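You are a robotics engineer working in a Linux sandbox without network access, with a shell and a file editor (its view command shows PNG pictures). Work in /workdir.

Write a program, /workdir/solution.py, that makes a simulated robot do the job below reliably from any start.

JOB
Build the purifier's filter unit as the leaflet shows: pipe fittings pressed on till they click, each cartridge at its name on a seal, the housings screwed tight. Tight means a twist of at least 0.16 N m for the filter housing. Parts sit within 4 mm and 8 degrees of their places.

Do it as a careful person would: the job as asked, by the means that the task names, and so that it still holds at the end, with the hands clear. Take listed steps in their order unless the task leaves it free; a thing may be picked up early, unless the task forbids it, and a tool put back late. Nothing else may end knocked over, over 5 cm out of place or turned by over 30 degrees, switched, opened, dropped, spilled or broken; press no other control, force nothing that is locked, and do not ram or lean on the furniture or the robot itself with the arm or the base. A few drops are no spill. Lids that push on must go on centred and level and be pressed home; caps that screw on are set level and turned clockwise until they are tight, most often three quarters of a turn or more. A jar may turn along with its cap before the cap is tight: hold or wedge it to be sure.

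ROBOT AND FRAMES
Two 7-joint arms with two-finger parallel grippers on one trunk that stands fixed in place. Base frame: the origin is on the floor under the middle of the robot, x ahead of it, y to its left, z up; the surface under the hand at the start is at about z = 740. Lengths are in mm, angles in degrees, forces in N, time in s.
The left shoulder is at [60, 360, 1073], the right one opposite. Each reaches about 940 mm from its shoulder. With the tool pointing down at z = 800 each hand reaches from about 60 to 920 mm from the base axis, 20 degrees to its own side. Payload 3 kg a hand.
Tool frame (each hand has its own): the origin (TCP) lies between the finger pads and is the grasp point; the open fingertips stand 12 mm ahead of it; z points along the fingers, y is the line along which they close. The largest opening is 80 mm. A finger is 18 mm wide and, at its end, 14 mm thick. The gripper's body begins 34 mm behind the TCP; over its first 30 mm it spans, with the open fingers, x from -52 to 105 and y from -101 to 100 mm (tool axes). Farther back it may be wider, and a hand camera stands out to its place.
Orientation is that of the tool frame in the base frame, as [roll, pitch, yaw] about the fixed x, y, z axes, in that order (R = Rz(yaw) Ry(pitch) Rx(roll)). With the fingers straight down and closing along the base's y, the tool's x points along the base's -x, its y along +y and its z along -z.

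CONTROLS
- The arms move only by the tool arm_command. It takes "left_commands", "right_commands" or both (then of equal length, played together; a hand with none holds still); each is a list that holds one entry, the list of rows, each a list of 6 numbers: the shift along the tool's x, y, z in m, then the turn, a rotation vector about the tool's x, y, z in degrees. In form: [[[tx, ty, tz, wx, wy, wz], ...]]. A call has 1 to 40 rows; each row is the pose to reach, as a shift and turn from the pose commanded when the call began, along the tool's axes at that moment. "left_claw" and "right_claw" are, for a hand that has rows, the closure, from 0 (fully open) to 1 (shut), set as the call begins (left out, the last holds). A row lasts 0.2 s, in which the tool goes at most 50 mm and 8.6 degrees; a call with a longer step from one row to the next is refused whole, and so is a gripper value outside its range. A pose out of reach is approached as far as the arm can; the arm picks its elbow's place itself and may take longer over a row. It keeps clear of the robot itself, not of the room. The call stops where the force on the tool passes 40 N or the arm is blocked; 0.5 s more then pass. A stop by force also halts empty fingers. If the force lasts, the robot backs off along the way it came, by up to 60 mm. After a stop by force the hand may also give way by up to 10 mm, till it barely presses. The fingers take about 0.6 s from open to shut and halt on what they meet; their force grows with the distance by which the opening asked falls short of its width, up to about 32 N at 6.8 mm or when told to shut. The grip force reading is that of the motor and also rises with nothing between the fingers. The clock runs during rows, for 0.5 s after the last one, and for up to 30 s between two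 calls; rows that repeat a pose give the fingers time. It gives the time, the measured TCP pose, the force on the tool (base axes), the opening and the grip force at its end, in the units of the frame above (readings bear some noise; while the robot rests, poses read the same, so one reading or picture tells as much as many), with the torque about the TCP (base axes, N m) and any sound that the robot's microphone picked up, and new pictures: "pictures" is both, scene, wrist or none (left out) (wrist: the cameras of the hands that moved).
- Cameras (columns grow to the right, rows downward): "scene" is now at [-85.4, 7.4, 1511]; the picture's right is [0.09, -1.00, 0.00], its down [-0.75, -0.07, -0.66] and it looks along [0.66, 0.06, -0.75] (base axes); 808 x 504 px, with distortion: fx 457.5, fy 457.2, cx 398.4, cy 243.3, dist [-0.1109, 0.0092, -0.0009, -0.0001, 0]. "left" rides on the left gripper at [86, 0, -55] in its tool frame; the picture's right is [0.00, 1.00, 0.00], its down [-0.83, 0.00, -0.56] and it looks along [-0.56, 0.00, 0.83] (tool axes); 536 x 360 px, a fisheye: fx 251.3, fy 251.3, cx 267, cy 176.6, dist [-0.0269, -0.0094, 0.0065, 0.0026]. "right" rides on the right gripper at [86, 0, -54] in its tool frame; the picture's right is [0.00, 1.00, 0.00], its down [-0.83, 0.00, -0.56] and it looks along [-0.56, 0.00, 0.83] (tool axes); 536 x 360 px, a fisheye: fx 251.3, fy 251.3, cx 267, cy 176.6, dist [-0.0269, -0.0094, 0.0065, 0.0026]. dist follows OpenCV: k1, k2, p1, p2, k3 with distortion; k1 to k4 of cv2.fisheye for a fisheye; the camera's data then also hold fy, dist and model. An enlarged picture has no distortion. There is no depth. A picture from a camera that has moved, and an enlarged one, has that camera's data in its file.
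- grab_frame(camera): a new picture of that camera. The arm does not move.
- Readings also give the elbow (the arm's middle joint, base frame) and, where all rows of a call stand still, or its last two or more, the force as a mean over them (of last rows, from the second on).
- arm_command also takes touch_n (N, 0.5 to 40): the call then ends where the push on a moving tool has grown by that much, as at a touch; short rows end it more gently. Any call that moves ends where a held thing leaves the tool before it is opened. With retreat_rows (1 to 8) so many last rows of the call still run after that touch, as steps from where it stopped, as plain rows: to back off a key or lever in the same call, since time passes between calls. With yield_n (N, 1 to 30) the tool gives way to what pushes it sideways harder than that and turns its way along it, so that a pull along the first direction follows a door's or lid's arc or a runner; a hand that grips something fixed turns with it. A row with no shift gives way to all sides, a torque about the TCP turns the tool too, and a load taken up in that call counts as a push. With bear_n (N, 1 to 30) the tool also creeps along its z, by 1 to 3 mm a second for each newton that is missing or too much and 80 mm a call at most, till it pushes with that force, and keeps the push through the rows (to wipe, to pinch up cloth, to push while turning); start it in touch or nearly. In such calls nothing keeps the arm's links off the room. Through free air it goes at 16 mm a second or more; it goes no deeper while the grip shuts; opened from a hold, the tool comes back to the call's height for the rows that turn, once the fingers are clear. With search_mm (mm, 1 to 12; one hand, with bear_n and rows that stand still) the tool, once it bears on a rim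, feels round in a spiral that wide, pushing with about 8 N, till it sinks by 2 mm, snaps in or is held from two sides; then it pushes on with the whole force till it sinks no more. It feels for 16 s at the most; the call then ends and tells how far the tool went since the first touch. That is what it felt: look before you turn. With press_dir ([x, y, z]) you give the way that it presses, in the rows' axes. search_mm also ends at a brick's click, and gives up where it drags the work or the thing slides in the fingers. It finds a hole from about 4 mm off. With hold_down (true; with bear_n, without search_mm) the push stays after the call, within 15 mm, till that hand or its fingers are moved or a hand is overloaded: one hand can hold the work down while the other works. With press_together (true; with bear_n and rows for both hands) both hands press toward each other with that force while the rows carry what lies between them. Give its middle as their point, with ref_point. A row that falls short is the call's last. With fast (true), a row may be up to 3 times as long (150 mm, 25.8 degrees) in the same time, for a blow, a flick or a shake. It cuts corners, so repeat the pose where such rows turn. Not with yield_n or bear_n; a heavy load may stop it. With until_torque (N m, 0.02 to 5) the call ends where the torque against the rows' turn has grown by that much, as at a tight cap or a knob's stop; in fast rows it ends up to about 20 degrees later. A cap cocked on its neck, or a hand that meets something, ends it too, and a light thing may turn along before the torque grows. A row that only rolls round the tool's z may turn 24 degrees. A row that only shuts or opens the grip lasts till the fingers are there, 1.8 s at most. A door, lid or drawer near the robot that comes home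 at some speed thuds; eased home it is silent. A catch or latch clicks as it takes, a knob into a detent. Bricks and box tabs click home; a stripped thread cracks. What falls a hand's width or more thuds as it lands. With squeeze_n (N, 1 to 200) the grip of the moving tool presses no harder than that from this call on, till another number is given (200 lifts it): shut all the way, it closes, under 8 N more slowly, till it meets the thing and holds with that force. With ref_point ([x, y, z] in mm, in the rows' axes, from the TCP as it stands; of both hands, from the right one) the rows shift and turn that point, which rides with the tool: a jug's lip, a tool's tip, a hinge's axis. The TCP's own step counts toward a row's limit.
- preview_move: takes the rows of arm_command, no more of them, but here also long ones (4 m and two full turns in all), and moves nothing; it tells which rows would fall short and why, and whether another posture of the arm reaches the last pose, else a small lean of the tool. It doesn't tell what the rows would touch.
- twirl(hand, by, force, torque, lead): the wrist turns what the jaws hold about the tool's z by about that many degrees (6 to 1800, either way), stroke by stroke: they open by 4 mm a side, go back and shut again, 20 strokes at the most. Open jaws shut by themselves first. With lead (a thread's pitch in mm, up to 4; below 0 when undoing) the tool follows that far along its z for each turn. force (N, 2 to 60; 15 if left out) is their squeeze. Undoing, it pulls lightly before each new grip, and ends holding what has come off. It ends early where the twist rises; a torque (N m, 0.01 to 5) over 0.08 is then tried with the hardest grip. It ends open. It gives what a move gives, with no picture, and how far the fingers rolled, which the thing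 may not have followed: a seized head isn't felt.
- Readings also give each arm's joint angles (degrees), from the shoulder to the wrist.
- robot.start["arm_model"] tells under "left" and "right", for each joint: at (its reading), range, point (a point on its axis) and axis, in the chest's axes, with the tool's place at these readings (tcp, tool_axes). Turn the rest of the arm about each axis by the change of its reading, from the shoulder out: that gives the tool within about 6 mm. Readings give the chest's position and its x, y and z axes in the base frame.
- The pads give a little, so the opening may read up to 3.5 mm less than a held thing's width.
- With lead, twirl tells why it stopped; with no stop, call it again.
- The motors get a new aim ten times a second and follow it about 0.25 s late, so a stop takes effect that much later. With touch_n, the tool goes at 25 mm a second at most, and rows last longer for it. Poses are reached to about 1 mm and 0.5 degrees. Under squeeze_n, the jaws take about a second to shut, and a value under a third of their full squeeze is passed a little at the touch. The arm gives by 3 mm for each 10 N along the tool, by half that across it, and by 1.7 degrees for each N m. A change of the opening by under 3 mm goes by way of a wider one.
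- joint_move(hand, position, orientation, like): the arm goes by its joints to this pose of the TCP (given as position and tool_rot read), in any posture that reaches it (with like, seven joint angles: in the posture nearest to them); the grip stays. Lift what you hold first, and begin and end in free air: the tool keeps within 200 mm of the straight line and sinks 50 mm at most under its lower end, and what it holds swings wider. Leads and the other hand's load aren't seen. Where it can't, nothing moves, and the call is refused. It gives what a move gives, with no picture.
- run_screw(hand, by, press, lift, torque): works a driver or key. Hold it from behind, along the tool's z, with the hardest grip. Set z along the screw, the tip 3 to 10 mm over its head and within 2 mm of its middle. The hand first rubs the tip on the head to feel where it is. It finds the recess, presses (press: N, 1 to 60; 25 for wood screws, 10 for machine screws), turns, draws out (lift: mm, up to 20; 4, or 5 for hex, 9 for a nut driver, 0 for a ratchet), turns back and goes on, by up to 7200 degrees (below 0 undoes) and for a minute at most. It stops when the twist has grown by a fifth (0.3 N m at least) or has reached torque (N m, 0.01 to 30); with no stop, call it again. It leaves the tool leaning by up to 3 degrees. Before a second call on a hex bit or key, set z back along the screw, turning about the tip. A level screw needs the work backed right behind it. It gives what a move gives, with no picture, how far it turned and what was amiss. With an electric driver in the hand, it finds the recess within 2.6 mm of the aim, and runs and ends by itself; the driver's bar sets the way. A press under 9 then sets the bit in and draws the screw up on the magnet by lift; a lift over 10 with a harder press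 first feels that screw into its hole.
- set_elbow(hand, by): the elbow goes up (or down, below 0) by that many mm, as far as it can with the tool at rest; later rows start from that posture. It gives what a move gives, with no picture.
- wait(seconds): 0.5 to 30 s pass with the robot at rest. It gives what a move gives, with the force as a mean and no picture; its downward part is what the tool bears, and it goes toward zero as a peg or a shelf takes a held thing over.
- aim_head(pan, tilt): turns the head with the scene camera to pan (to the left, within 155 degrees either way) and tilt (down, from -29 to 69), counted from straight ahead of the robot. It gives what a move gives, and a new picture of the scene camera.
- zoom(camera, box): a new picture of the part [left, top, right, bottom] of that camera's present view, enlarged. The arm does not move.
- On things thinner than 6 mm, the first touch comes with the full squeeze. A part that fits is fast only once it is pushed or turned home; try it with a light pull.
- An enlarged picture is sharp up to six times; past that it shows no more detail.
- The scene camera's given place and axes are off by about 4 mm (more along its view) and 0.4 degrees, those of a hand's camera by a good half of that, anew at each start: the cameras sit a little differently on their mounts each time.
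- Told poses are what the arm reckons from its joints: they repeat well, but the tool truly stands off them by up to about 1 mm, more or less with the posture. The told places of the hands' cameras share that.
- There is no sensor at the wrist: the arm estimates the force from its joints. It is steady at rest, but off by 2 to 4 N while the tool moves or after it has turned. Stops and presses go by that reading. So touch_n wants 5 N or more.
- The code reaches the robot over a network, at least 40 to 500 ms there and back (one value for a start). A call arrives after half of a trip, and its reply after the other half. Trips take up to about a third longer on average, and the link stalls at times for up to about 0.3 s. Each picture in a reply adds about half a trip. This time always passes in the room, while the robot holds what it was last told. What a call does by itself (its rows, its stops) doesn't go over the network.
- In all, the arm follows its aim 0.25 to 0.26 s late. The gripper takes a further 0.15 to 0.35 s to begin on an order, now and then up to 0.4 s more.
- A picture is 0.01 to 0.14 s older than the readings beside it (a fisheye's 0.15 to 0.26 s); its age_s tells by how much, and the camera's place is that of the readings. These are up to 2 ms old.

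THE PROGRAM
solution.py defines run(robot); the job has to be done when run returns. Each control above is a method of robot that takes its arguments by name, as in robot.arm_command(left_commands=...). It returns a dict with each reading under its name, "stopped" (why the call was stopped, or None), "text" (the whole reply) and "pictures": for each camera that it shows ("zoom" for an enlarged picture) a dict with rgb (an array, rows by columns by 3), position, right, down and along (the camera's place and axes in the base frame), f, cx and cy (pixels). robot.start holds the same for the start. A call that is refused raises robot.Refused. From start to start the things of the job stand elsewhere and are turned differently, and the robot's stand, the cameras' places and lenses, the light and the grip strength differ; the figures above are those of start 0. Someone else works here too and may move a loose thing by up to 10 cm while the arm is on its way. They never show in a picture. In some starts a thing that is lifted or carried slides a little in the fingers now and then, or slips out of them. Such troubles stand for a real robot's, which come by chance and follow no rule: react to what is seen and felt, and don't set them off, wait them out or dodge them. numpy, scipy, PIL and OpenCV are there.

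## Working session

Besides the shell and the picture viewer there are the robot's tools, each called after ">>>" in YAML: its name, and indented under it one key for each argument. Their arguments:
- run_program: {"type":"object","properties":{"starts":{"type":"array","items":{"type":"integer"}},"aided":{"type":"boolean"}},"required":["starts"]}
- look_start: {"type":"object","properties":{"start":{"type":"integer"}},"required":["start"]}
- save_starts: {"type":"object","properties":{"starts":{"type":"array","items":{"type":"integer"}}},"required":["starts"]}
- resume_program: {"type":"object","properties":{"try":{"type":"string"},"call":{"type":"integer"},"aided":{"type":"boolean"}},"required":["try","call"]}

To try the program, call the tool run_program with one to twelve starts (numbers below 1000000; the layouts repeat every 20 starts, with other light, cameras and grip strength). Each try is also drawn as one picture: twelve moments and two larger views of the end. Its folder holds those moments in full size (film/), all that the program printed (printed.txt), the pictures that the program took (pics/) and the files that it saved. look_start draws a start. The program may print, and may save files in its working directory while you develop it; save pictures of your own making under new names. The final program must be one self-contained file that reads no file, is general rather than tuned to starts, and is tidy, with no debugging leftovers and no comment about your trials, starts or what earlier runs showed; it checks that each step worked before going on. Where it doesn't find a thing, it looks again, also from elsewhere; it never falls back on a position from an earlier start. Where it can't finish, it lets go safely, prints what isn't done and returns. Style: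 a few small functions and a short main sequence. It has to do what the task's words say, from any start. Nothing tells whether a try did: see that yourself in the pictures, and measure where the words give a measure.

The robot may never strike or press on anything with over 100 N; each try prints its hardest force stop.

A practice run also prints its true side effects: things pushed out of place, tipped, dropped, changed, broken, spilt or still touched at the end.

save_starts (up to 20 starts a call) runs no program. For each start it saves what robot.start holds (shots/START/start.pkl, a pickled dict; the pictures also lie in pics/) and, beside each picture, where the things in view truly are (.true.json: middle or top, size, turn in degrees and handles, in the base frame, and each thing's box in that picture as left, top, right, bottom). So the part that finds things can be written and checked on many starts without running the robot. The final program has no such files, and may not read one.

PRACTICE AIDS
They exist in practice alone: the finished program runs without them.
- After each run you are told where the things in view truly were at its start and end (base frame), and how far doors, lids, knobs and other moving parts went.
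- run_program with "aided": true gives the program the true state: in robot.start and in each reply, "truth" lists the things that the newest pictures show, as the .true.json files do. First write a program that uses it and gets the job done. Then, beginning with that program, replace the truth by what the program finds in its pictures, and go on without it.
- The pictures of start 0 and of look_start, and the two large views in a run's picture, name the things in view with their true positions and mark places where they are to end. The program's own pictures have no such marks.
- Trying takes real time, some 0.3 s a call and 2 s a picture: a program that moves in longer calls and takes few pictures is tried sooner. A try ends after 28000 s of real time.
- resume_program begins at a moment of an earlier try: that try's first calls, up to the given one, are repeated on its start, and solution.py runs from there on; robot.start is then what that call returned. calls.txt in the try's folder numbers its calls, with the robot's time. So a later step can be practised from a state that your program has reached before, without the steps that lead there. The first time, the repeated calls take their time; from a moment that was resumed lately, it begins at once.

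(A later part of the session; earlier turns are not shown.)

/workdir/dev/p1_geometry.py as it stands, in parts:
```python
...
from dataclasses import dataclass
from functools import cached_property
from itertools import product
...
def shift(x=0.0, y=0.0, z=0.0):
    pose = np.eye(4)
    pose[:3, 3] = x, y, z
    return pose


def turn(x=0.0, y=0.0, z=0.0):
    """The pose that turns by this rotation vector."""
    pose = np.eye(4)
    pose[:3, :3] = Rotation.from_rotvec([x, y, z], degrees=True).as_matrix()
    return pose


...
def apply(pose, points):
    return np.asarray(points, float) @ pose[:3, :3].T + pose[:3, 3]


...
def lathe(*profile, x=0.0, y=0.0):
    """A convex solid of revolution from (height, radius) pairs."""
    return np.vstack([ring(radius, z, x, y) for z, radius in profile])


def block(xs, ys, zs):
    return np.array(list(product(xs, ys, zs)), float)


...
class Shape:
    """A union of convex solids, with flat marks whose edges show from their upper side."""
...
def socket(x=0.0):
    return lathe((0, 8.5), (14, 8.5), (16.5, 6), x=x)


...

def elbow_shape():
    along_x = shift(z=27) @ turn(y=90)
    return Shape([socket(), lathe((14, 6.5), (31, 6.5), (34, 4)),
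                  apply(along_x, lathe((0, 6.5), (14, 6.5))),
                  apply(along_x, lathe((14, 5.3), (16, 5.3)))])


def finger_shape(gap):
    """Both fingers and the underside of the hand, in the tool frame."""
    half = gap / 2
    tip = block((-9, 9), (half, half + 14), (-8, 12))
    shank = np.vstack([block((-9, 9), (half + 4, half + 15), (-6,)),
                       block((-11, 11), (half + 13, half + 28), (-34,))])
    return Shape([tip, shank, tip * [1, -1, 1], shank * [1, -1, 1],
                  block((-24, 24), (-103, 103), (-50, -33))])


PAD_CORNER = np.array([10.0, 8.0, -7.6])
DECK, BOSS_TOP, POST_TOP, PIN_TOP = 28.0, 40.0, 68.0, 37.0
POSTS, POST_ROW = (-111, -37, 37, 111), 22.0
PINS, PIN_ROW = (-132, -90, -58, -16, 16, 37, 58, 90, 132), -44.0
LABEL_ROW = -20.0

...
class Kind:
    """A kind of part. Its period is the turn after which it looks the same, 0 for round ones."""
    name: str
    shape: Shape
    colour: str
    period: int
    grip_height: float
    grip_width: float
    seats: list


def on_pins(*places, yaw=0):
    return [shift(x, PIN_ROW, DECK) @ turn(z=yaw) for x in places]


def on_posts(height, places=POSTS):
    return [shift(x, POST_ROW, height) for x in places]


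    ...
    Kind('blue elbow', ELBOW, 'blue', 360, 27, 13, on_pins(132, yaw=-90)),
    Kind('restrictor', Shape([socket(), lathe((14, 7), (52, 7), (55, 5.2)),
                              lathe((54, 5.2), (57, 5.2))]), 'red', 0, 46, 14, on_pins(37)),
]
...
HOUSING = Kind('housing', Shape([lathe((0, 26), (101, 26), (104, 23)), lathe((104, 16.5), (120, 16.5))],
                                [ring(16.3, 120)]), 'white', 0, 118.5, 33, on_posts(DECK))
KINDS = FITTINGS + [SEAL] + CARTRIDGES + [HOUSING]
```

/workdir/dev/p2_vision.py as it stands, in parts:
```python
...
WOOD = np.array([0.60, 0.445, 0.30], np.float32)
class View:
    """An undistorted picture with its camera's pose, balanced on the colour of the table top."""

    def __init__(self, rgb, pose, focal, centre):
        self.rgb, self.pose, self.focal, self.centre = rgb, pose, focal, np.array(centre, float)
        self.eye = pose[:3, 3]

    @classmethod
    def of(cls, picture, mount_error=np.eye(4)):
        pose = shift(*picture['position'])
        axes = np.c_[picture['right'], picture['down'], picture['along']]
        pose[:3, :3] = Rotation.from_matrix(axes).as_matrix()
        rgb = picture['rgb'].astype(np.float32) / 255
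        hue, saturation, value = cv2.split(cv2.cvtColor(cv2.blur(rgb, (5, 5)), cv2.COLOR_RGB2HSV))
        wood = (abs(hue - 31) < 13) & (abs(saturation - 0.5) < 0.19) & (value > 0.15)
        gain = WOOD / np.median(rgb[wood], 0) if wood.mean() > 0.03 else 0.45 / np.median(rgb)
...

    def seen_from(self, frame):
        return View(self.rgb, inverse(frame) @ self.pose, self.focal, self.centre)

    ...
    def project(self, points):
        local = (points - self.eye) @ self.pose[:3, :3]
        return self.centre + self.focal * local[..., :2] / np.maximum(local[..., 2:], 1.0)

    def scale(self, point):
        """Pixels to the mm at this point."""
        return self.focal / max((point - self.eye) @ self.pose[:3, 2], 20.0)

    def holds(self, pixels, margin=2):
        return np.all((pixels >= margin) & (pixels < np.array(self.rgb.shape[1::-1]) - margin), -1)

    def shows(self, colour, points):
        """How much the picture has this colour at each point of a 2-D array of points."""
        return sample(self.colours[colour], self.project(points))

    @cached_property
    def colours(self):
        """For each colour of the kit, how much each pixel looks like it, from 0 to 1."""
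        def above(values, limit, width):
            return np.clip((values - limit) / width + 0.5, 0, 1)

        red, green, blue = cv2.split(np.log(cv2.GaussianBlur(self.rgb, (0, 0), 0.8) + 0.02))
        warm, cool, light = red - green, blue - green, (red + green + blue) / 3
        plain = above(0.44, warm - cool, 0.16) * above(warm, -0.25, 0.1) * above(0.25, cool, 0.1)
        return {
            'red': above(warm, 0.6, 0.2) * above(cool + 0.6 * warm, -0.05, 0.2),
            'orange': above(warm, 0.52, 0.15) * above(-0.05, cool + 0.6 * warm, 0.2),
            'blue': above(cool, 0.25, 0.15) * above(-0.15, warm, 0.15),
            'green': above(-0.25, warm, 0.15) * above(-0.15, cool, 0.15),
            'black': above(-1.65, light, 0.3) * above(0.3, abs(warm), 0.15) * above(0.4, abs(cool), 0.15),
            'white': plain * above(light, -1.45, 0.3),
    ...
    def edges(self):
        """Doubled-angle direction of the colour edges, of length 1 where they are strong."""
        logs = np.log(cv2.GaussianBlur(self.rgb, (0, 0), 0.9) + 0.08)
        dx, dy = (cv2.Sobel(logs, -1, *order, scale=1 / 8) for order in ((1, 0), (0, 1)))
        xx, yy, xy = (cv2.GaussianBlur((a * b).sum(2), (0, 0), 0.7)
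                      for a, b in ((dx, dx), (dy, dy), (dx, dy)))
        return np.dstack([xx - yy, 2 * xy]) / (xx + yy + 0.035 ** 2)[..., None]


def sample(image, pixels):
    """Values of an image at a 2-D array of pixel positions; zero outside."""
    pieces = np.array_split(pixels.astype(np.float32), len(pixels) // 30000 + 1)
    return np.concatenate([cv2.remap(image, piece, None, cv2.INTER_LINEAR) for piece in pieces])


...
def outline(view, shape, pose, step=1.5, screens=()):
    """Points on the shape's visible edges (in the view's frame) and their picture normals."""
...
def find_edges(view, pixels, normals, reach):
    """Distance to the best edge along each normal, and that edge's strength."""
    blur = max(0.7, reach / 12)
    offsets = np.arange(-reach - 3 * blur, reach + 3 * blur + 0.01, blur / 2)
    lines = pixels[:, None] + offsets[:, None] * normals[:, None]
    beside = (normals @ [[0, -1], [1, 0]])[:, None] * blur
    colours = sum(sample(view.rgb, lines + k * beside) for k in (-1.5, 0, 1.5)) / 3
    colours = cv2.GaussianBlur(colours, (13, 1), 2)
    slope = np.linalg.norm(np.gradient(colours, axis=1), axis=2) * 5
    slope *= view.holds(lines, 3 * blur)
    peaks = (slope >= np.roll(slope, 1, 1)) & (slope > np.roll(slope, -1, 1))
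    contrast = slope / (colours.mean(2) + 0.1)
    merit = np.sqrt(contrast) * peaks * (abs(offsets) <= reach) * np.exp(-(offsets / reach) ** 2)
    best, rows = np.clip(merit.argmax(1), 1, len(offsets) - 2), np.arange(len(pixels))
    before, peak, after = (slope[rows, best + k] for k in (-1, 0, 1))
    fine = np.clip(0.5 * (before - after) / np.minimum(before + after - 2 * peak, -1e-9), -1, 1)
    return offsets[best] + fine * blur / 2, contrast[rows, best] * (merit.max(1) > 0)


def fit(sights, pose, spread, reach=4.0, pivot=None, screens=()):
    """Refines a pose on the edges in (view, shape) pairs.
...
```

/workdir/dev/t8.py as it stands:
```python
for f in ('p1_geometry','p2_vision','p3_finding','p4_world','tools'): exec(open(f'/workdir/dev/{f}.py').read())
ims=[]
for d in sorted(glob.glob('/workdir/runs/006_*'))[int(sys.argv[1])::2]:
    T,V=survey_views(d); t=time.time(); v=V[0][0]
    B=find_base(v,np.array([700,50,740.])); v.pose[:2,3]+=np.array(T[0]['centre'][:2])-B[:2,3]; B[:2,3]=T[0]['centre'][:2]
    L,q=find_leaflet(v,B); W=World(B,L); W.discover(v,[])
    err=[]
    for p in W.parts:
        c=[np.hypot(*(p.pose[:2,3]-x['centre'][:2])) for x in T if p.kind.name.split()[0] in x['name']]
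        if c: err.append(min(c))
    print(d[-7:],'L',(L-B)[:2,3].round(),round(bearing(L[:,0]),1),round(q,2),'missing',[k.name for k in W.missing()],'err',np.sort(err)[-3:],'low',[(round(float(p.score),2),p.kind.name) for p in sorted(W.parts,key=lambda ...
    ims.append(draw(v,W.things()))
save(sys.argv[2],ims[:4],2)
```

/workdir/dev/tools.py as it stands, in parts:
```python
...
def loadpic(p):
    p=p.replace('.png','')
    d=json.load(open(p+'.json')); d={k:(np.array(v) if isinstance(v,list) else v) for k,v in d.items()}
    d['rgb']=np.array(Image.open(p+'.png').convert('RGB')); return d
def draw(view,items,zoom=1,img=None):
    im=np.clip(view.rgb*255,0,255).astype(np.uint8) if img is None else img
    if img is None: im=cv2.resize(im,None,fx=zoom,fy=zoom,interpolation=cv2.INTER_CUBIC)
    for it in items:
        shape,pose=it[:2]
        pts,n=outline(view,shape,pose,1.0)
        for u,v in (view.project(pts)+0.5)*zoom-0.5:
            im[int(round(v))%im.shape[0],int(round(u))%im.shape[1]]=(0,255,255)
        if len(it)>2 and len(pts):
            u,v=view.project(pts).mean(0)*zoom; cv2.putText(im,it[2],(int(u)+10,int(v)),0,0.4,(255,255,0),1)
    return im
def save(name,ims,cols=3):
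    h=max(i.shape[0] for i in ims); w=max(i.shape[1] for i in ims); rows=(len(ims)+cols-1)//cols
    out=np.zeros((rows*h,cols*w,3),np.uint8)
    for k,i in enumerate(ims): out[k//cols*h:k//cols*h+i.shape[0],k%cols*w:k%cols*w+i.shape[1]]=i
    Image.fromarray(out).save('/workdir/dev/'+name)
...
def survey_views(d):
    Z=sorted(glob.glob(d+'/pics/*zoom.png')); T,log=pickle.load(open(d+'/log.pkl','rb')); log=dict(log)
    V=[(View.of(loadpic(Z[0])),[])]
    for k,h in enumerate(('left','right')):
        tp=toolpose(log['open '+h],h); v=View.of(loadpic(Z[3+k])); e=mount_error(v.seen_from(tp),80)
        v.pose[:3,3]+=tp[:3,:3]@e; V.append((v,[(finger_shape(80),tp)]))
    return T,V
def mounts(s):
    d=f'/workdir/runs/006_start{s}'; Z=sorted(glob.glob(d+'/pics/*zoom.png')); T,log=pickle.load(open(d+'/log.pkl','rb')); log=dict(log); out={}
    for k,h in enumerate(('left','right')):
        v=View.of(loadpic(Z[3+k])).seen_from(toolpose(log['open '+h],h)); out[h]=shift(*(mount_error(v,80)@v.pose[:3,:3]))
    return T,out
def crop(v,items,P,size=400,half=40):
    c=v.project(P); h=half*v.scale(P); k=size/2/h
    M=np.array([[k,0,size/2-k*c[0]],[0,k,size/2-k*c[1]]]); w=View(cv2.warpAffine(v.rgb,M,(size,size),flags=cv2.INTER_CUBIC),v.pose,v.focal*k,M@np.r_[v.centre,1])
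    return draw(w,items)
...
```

View /workdir/dev/a.png

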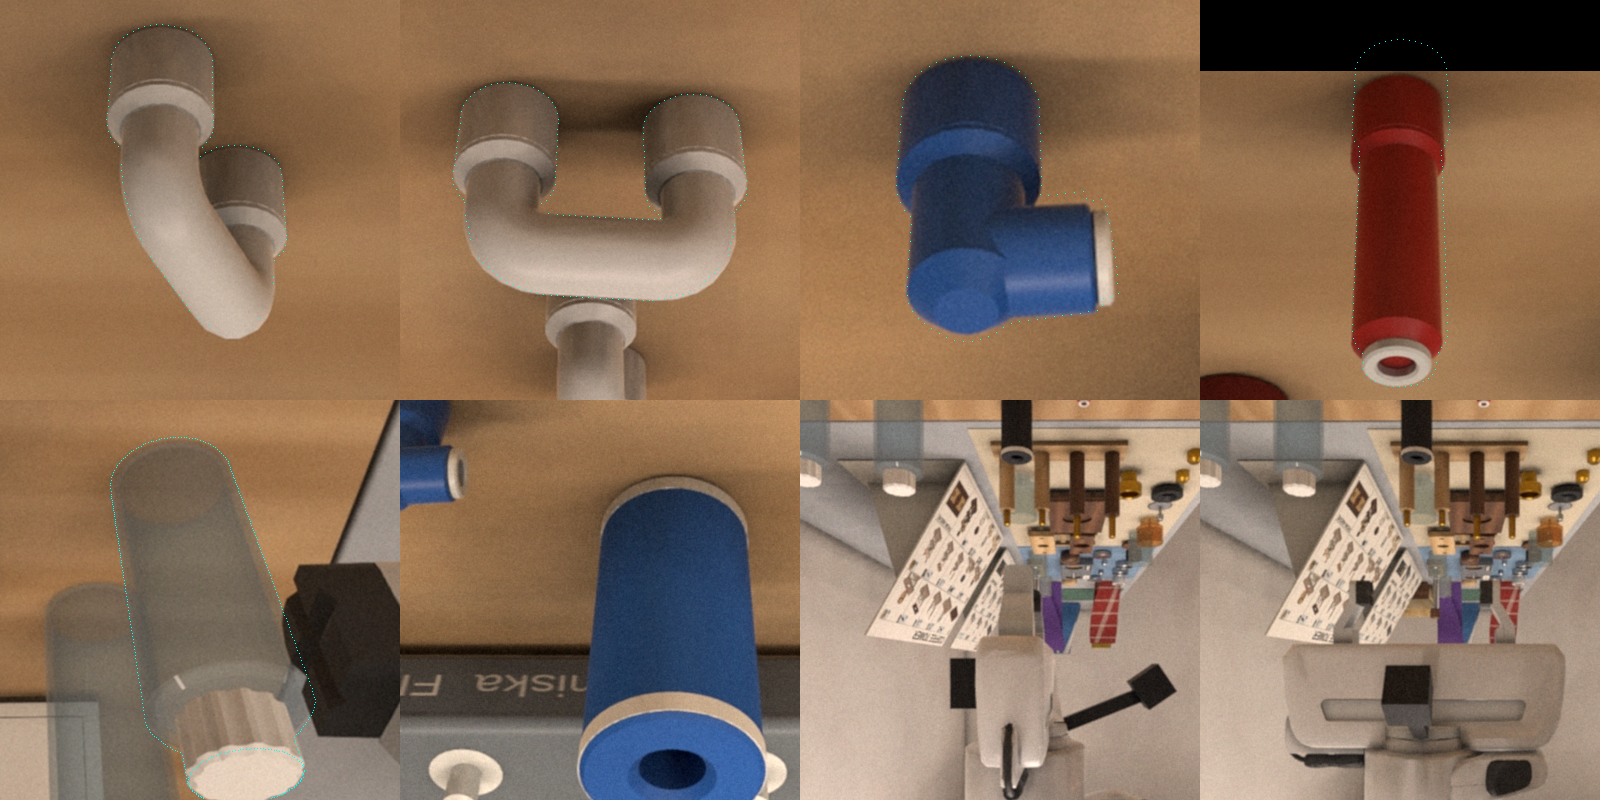

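```bash
cd /workdir; python3 - <<'E'
s=open('dev/p2_vision.py').read()
s=s.replace('''    @cached_property
    def edges(self):''','''    @cached_property
    def tones(self):
        """Brightness and two tints, weighted so that shadows count for little."""
        weights = np.float32([[0.35, 1.5, -0.5], [0.35, 0, 1.0], [0.35, -1.5, -0.5]])
        return np.log(self.rgb + 0.1) @ weights

    @cached_property
    def edges(self):''')
s=s.replace('''        logs = np.log(cv2.GaussianBlur(self.rgb, (0, 0), 0.9) + 0.08)
        dx, dy = (cv2.Sobel(logs,''','''        tones = cv2.GaussianBlur(self.tones, (0, 0), 0.9)
        dx, dy = (cv2.Sobel(tones,''')
s=s.replace("sample(view.rgb, lines + k * beside)","sample(view.tones, lines + k * beside)")
s=s.replace('''    contrast = slope / (colours.mean(2) + 0.1)
    merit = np.sqrt(contrast)''','''    merit = np.sqrt(slope)''').replace("contrast[rows, best] * (merit","peak * (merit")
open('dev/p2_vision.py','w').write(s)
E
cat > dev/t10.py <<'E'
for f in ('p1_geometry','p2_vision','p3_finding','p4_world','tools'): exec(open(f'/workdir/dev/{f}.py').read())
from scipy.optimize import minimize
T,M=mounts(0); ims=[]
def elbow(q):
    zs,rs,L,r,top,rt,ch=q; ax=shift(z=zs)@turn(y=90)
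    return Shape([socket(),lathe((14,r),(top-ch,r),(top,rt)),apply(ax,lathe((0,rs),(L,rs))),apply(ax,lathe((L,5.3),(L+2,5.3)))])
def restr(q):
    r,h,ch,rt=q
    return Shape([socket(),lathe((14,r),(h-ch-1.5,r),(h-1.5,rt)),lathe((h-2,5.3),(h,5.3))])
def cost(v,sh,P):
    p,n=outline(v,sh,P,.7); g,s=find_edges(v,v.project(p),n,8); g=g/v.scale(p.mean(0)); return np.mean(np.log(1+(g/.15)**2))
for n,mk,q0,p0 in (('033',elbow,[28.5,6,14,6.5,35,4,3],[546,24,102]),('039',restr,[6.8,51,3,5.5],[450,218.6,0])):
    v=View.of(loadpic(f'runs/004_start0/pics/{n}_zoom'),M['left']); P=shift(p0[0],p0[1],740)@turn(z=p0[2]); q=np.array(q0,float)
    for it in range(6):
        P,_=fit([(v,mk(q))],P,[4,4,0,0,0,10],2)
        for i in range(len(q)):
            c=[cost(v,mk(q+np.eye(len(q))[i]*d),P) for d in (-.6,-.2,0,.2,.6)]; q[i]+=(-.6,-.2,0,.2,.6)[np.argmin(c)]
    print(q,P[:2,3],min(c)); sh=mk(q); ims.append(crop(v,[(sh,P)],apply(P,sh.centre),500,sh.radius*1.1))
save('c.png',ims,2)
E
python3 dev/t10.py; python3 dev/t8.py 0 a.png & python3 dev/t8.py 1 b.png; wait
```

```text
[27.7  5.8 13.6  6.5 35.6  5.2  2.8] [545.96  23.98] 0.745000739059906
[ 7.  51.6  2.4  3.5] [453.13 218.01] 0.3300709476759687
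_start0 L [144.  17.] 1.0 0.88 missing [] err [5.96 6.48 6.95] low [(0.59, 'link pipe'), (0.73, 'link pipe'), (0.75, 'housing')] rej [(0.59, 'link pipe'), (0.49, 'sediment cartridge')] 14
start10 L [122.  29.] -0.1 0.89 missing [] err [4.68 5.24 5.71] low [(0.68, 'housing'), (0.69, 'link pipe'), (0.69, 'housing')] rej [(0.59, 'seal'), (0.51, 'sediment cartridge')] 10
start13 L [104.  37.] -0.5 0.87 missing [] err [3.38 3.79 5.25] low [(0.55, 'restrictor'), (0.66, 'mineral cartridge'), (0.67, 'housing')] rej [(0.52, 'blue elbow'), (0.47, 'carbon cartridge')] 9
start16 L [134.   6.] -0.0 0.83 missing [] err [5.52 5.56 5.95] low [(0.68, 'housing'), (0.68, 'restrictor'), (0.7, 'housing')] rej [(0.47, 'orange elbow'), (0.44, 'membrane cartridge')] 9
start18 L [110.  -9.] 6.1 0.89 missing [] err [1.95 2.08 3.12] low [(0.61, 'housing'), (0.72, 'housing'), (0.76, 'link pipe')] rej [(0.6, 'mineral cartridge'), (0.55, 'link pipe')] 9
_start5 L [166. -11.] -0.9 0.86 missing ['blue elbow'] err [3.51 3.87 8.17] low [(0.64, 'housing'), (0.65, 'link pipe'), (0.66, 'housing')] rej [(0.51, 'carbon cartridge'), (0.48, 'mineral cartridge')] 10
_start1 L [155.  -9.] 0.7 0.88 missing [] err [4.48 5.7  7.28] low [(0.68, 'housing'), (0.72, 'link pipe'), (0.73, 'orange elbow')] rej [(0.61, 'mineral cartridge'), (0.59, 'mineral cartridge')] 10
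start12 L [142.  48.] -2.5 0.86 missing [] err [2.87 3.91 4.39] low [(0.64, 'link pipe'), (0.69, 'link pipe'), (0.71, 'housing')] rej [(0.55, 'blue elbow'), (0.49, 'carbon cartridge')] 13
start14 L [143. -13.] 1.2 0.89 missing ['blue elbow'] err [3.61 3.92 4.26] low [(0.74, 'housing'), (0.75, 'link pipe'), (0.76, 'link pipe')] rej [(0.6, 'housing'), (0.49, 'membrane cartridge')] 11
start17 L [140. -10.] 0.2 0.9 missing [] err [5.26 5.68 9.47] low [(0.64, 'housing'), (0.71, 'housing'), (0.72, 'link pipe')] rej [(0.5, 'membrane cartridge'), (0.48, 'carbon cartridge')] 11
_start3 L [148.   3.] 1.2 0.85 missing ['blue elbow'] err [5.36 5.83 5.99] low [(0.64, 'housing'), (0.68, 'link pipe'), (0.68, 'restrictor')] rej [(0.6, 'link pipe'), (0.54, 'blue elbow')] 9
_start9 L [154. -36.] 2.2 0.86 missing [] err [4.   4.28 8.55] low [(0.65, 'link pipe'), (0.67, 'link pipe'), (0.68, 'link pipe')] rej [(0.52, 'sediment cartridge'), (0.5, 'link pipe')] 9
```

View /workdir/dev/c.png

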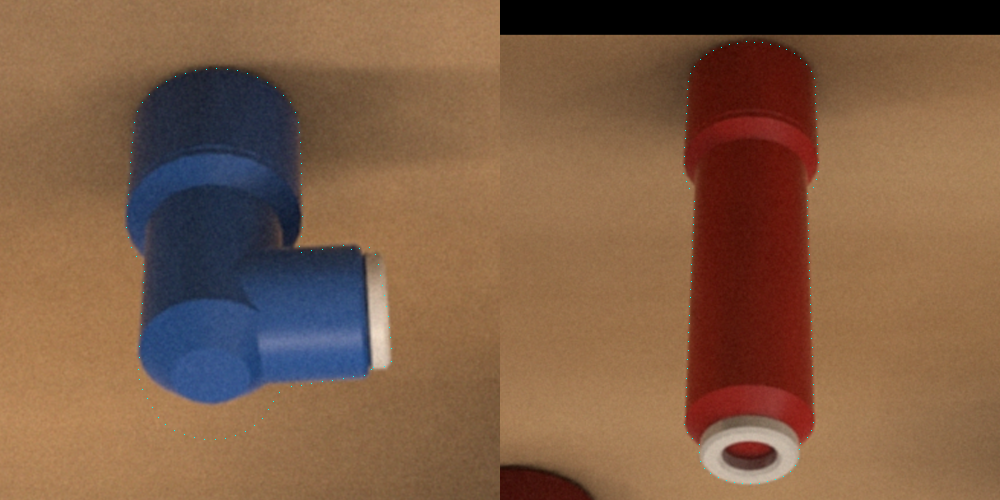

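```bash
cd /workdir; sed -i 's/\[28.5,6,14,6.5,35,4,3\]/[27.5,5.8,13.8,6.5,32,3.5,3]/; s/\[6.8,51,3,5.5\],\[450,218.6,0\]/[7,52.4,2.4,5],[453,218,0]/' dev/t10.py; sed -i 's/im\[int(round(v))%im.shape\[0\],int(round(u))%im.shape\[1\]\]=(0,255,255)/cv2.circle(im,(int(round(u)),int(round(v))),int(view.scale(pts[0])>3),(0,255,255),-1)/' dev/tools.py; python3 dev/t10.py
```

```text
[26.9  5.8 13.8  6.5 32.6  3.7  2.8] [545.98  23.98] 0.47102753755064675
[ 7.  51.6  2.4  3.2] [453.14 218.03] 0.3398467811145265
```

View /workdir/dev/c.png

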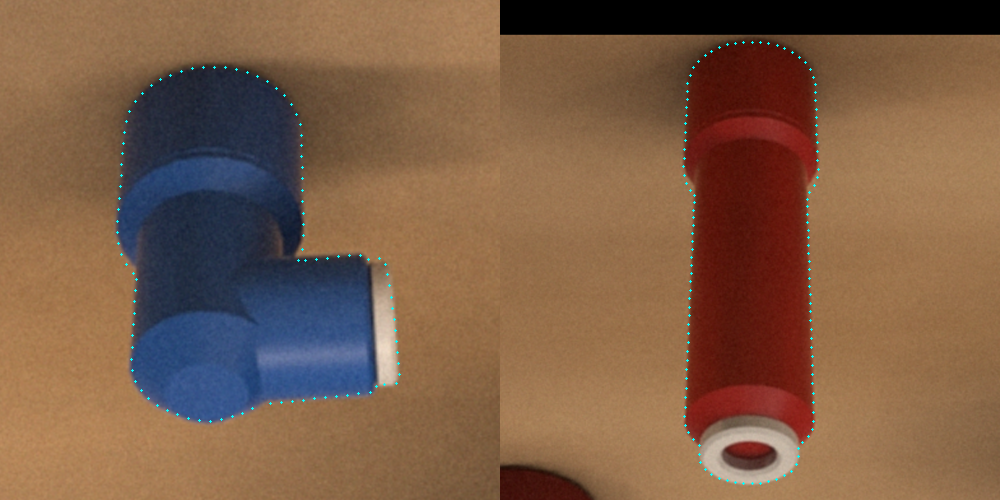

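```bash
cd /workdir
python3 - <<'E'
s=open('dev/p1_geometry.py').read()
a=s.index('def elbow_shape'); b=s.index('PAD_CORNER =')
s=s[:a]+'''def elbow_shape():
    along_x = shift(z=27) @ turn(y=90)
    return Shape([socket(), lathe((14, 6.5), (29.8, 6.5), (32.6, 3.7)),
                  apply(along_x, lathe((0, 5.8), (13.8, 5.8))),
                  apply(along_x, lathe((13, 5), (15.8, 5)))])


@cache
def finger_shape(gap):
    """Both fingers at this opening, in the tool frame."""
    half = gap / 2
    tip = block((-10, 10), (half, half + 14), (-8, 12))
    shank = np.vstack([block((-10, 10), (half + 4, half + 15), (-6,)),
                       block((-12, 12), (half + 12, half + 28), (-34,))])
    return Shape([tip, shank, tip * [1, -1, 1], shank * [1, -1, 1]])


PALM = Shape([block((-31, 31), (-107, 107), (-120, -33))])
HAND = Shape(PALM.solids + [block((-56, -20), (-45, 45), (-88, -44)),
                            block((20, 110), (-20, 20), (-105, -46)),
                            lathe((-250, 90), (-120, 90))])
'''+s[b:]
s=s.replace("from functools import cached_property","from functools import cache, cached_property")
s=s.replace('''Shape([socket(), lathe((14, 7), (52, 7), (55, 5.2)),
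                              lathe((54, 5.2), (57, 5.2))]), 'red', 0, 46, 14, on_pins(37))''','''Shape([socket(), lathe((14, 7), (47.7, 7), (50, 5)), lathe((49, 5.3), (51.6, 5.3))]),
         'red', 0, 42, 14, on_pins(37))''')
s=s.replace('''    seats: list
''','''    seats: list
    ledge: float = 0.0
''').replace("118.5, 33, on_posts(DECK))","118.5, 33, on_posts(DECK), 105)")
s+='''BOSS = Kind('base', Shape([lathe((DECK, 22), (BOSS_TOP, 22))]), 'white', 0, 41.5, 44, [], DECK)
'''
open('dev/p1_geometry.py','w').write(s)

s=open('dev/p2_vision.py').read()
a=s.index('    @classmethod'); b=s.index('    def seen_from')
s=s[:a]+s[b:]
s=s.replace('''def sample(image''','''def camera_pose(picture):
    pose = shift(*picture['position'])
    axes = np.c_[picture['right'], picture['down'], picture['along']]
    pose[:3, :3] = Rotation.from_matrix(axes).as_matrix()
    return pose


class Camera:
    """Takes enlarged pictures; its first one sets the colour balance by the wooden table top."""

    def __init__(self, robot, name):
        self.robot, self.name, self.lens = robot, name, robot.start['pictures'][name]
        self.error, self.gain = np.eye(4), None

    def take(self, box):
        size = self.lens['rgb'].shape[1::-1]
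        box = [int(edge) for edge in np.clip(box, 0, size * 2)]
        picture = self.robot.zoom(camera=self.name, box=box)['pictures']['zoom']
        rgb = picture['rgb'].astype(np.float32) / 255
        if self.gain is None:
            hue, saturation, value = cv2.split(cv2.cvtColor(cv2.blur(rgb, (5, 5)), cv2.COLOR_RGB2HSV))
            wood = (abs(hue - 31) < 13) & (abs(saturation - 0.5) < 0.19) & (value > 0.15)
            self.gain = WOOD / np.median(rgb[wood], 0) if wood.any() else np.float32(1)
        return View(rgb * self.gain, camera_pose(picture) @ self.error, picture['f'],
                    (picture['cx'], picture['cy']))


def sample(image''',1)
s=s.replace("An undistorted picture with its camera's pose, balanced on the colour of the table top.","An undistorted picture with its camera's pose.")
open('dev/p2_vision.py','w').write(s)
open('dev/tools.py','a').write('''
def wgain(picture):
    rgb = picture['rgb'].astype(np.float32) / 255
    hue, saturation, value = cv2.split(cv2.cvtColor(cv2.blur(rgb, (5, 5)), cv2.COLOR_RGB2HSV))
    wood = (abs(hue - 31) < 13) & (abs(saturation - 0.5) < 0.19) & (value > 0.15)
    return WOOD / np.median(rgb[wood], 0) if wood.any() else np.float32(1)
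View.of=staticmethod(lambda p,e=np.eye(4),gain=None: View(p['rgb'].astype(np.float32)/255*(wgain(p) if gain is None else gain),camera_pose(p)@e,p['f'],(p['cx'],p['cy'])))
''')
s=open('dev/tools.py').read().replace("[(finger_shape(80),tp)]","[(finger_shape(80),tp),(PALM,tp)]"); open('dev/tools.py','w').write(s)
E
cat > dev/t11.py <<'E'
for f in ('p1_geometry','p2_vision','p3_finding','p4_world','tools'): exec(open(f'/workdir/dev/{f}.py').read())
for z in sorted(glob.glob('runs/004_start0/pics/0[2-5]*zoom.png')+glob.glob('runs/005_start0/pics/*zoom.png')+glob.glob('runs/006_start0/pics/*zoom.png')+glob.glob('runs/006_start1/pics/*zoom.png')):
    p=loadpic(z); print(z[5:],wgain(p),round(p['f']),p['position'])
E
python3 dev/t11.py; cat dev/e6.py
```

```text
004_start0/pics/022_zoom.png [1.09 1.03 0.98] 1306 [262.7  11.1 884.7]
004_start0/pics/028_zoom.png [1.22 1.16 1.11] 1320 [ 313.2 -102.7  884.6]
004_start0/pics/033_zoom.png [1.35 1.29 1.21] 1378 [402.7  28.3 904. ]
004_start0/pics/039_zoom.png [1.08 1.03 0.98] 1222 [292.8 221.  884.6]
004_start0/pics/045_zoom.png [1.21 1.15 1.08] 599 [442.7 200.4 954.2]
004_start0/pics/050_zoom.png [1.43 1.37 1.28] 1011 [413.7  85.6 934.6]
005_start0/pics/015_zoom.png [0.91 0.85 0.81] 968 [346.1 -22.8 985.5]
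005_start0/pics/021_zoom.png [1.59 1.47 1.32] 1017 [637.7 172.3 867.6]
005_start0/pics/040_zoom.png [1.47 1.37 1.25] 945 [638.5 172.  851.1]
005_start0/pics/065_zoom.png [1.29 1.21 1.12] 950 [639.1  99.7 851.6]
005_start0/pics/082_zoom.png [1.09 1.03 0.97] 921 [392.8 130.8 984.9]
005_start0/pics/088_zoom.png [1.12 1.06 0.99] 991 [618.1 124.4 882.9]
005_start0/pics/109_zoom.png [1.18 1.12 1.06] 758 [618.2 124.1 934.5]
005_start0/pics/132_zoom.png [1.05 0.99 0.92] 668 [ 618.8  123.9 1034.6]
005_start0/pics/135_zoom.png [1.07 1.01 0.96] 674 [617.3 124.9 950.3]
005_start0/pics/144_zoom.png [0.93 0.84 0.77] 1908 [ -85.6    7.4 1511. ]
006_start0/pics/002_zoom.png [1.06 0.97 0.89] 782 [ -85.4    7.4 1511. ]
006_start0/pics/003_zoom.png [1.63 1.67 1.5 ] 394 [ 243.5  600.6 1104.3]
006_start0/pics/004_zoom.png [1.14 1.06 0.96] 394 [ 244.9 -519.5 1105.2]
006_start0/pics/006_zoom.png [1.24 1.18 1.09] 321 [ 353.5  214.1 1055. ]
006_start0/pics/007_zoom.png [1.19 1.09 0.97] 321 [ 356.3 -185.8 1054.5]
006_start1/pics/002_zoom.png [1.14 1.05 0.96] 832 [ -84.4    1.7 1511.9]
006_start1/pics/003_zoom.png [1.68 1.72 1.5 ] 394 [ 245.7  599.3 1104.3]
006_start1/pics/004_zoom.png [1.23 1.15 1.05] 394 [ 243.3 -520.8 1105. ]
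006_start1/pics/007_zoom.png [1.22 1.15 1.05] 321 [ 357.2  193.9 1054.6]
006_start1/pics/008_zoom.png [1.3  1.19 1.09] 321 [ 354.2 -208.8 1054.7]
def run(robot):
    b=Bot(robot); h='left'
    def st(tag):
        r=b.keep(robot.wait(seconds=1.5)); m=[r['left_moment'][2]]+[robot.wait(seconds=0.5)['left_moment'][2] for i in range(2)]
        T=robot.grab_frame(camera='left')['truth']
        t=min([t for t in T if 'housing' in t['name']],key=lambda t:abs(t['centre'][1]-32)); ba=[t for t in T if 'base' in t['name']][0]
        print(tag,r['left_tool_rot'][2],m,'housing',t['yaw'],t['centre'][2],'base',ba['yaw'],r['left_finger_gap'])
    b.keep(robot.wait(seconds=0.5))
    b.move(h,b.pose(h)[0]+[0,0,2.5]); b.move(h,claw=1,squeeze_n=200); st('shut')
    def turn(d):
        r=b.keep(robot.arm_command(left_commands=[[[0,0,0,0,0,d*i/3] for i in (1,2,3)]]))
        if r['stopped'] or 'heard' in r['text']: print(r['stopped'],r.get('heard'))
    for i in range(5): turn(-8); st('undo')
    for i in range(18): turn(5); st('do')
    b.move(h,claw=0.4); st('open')
```

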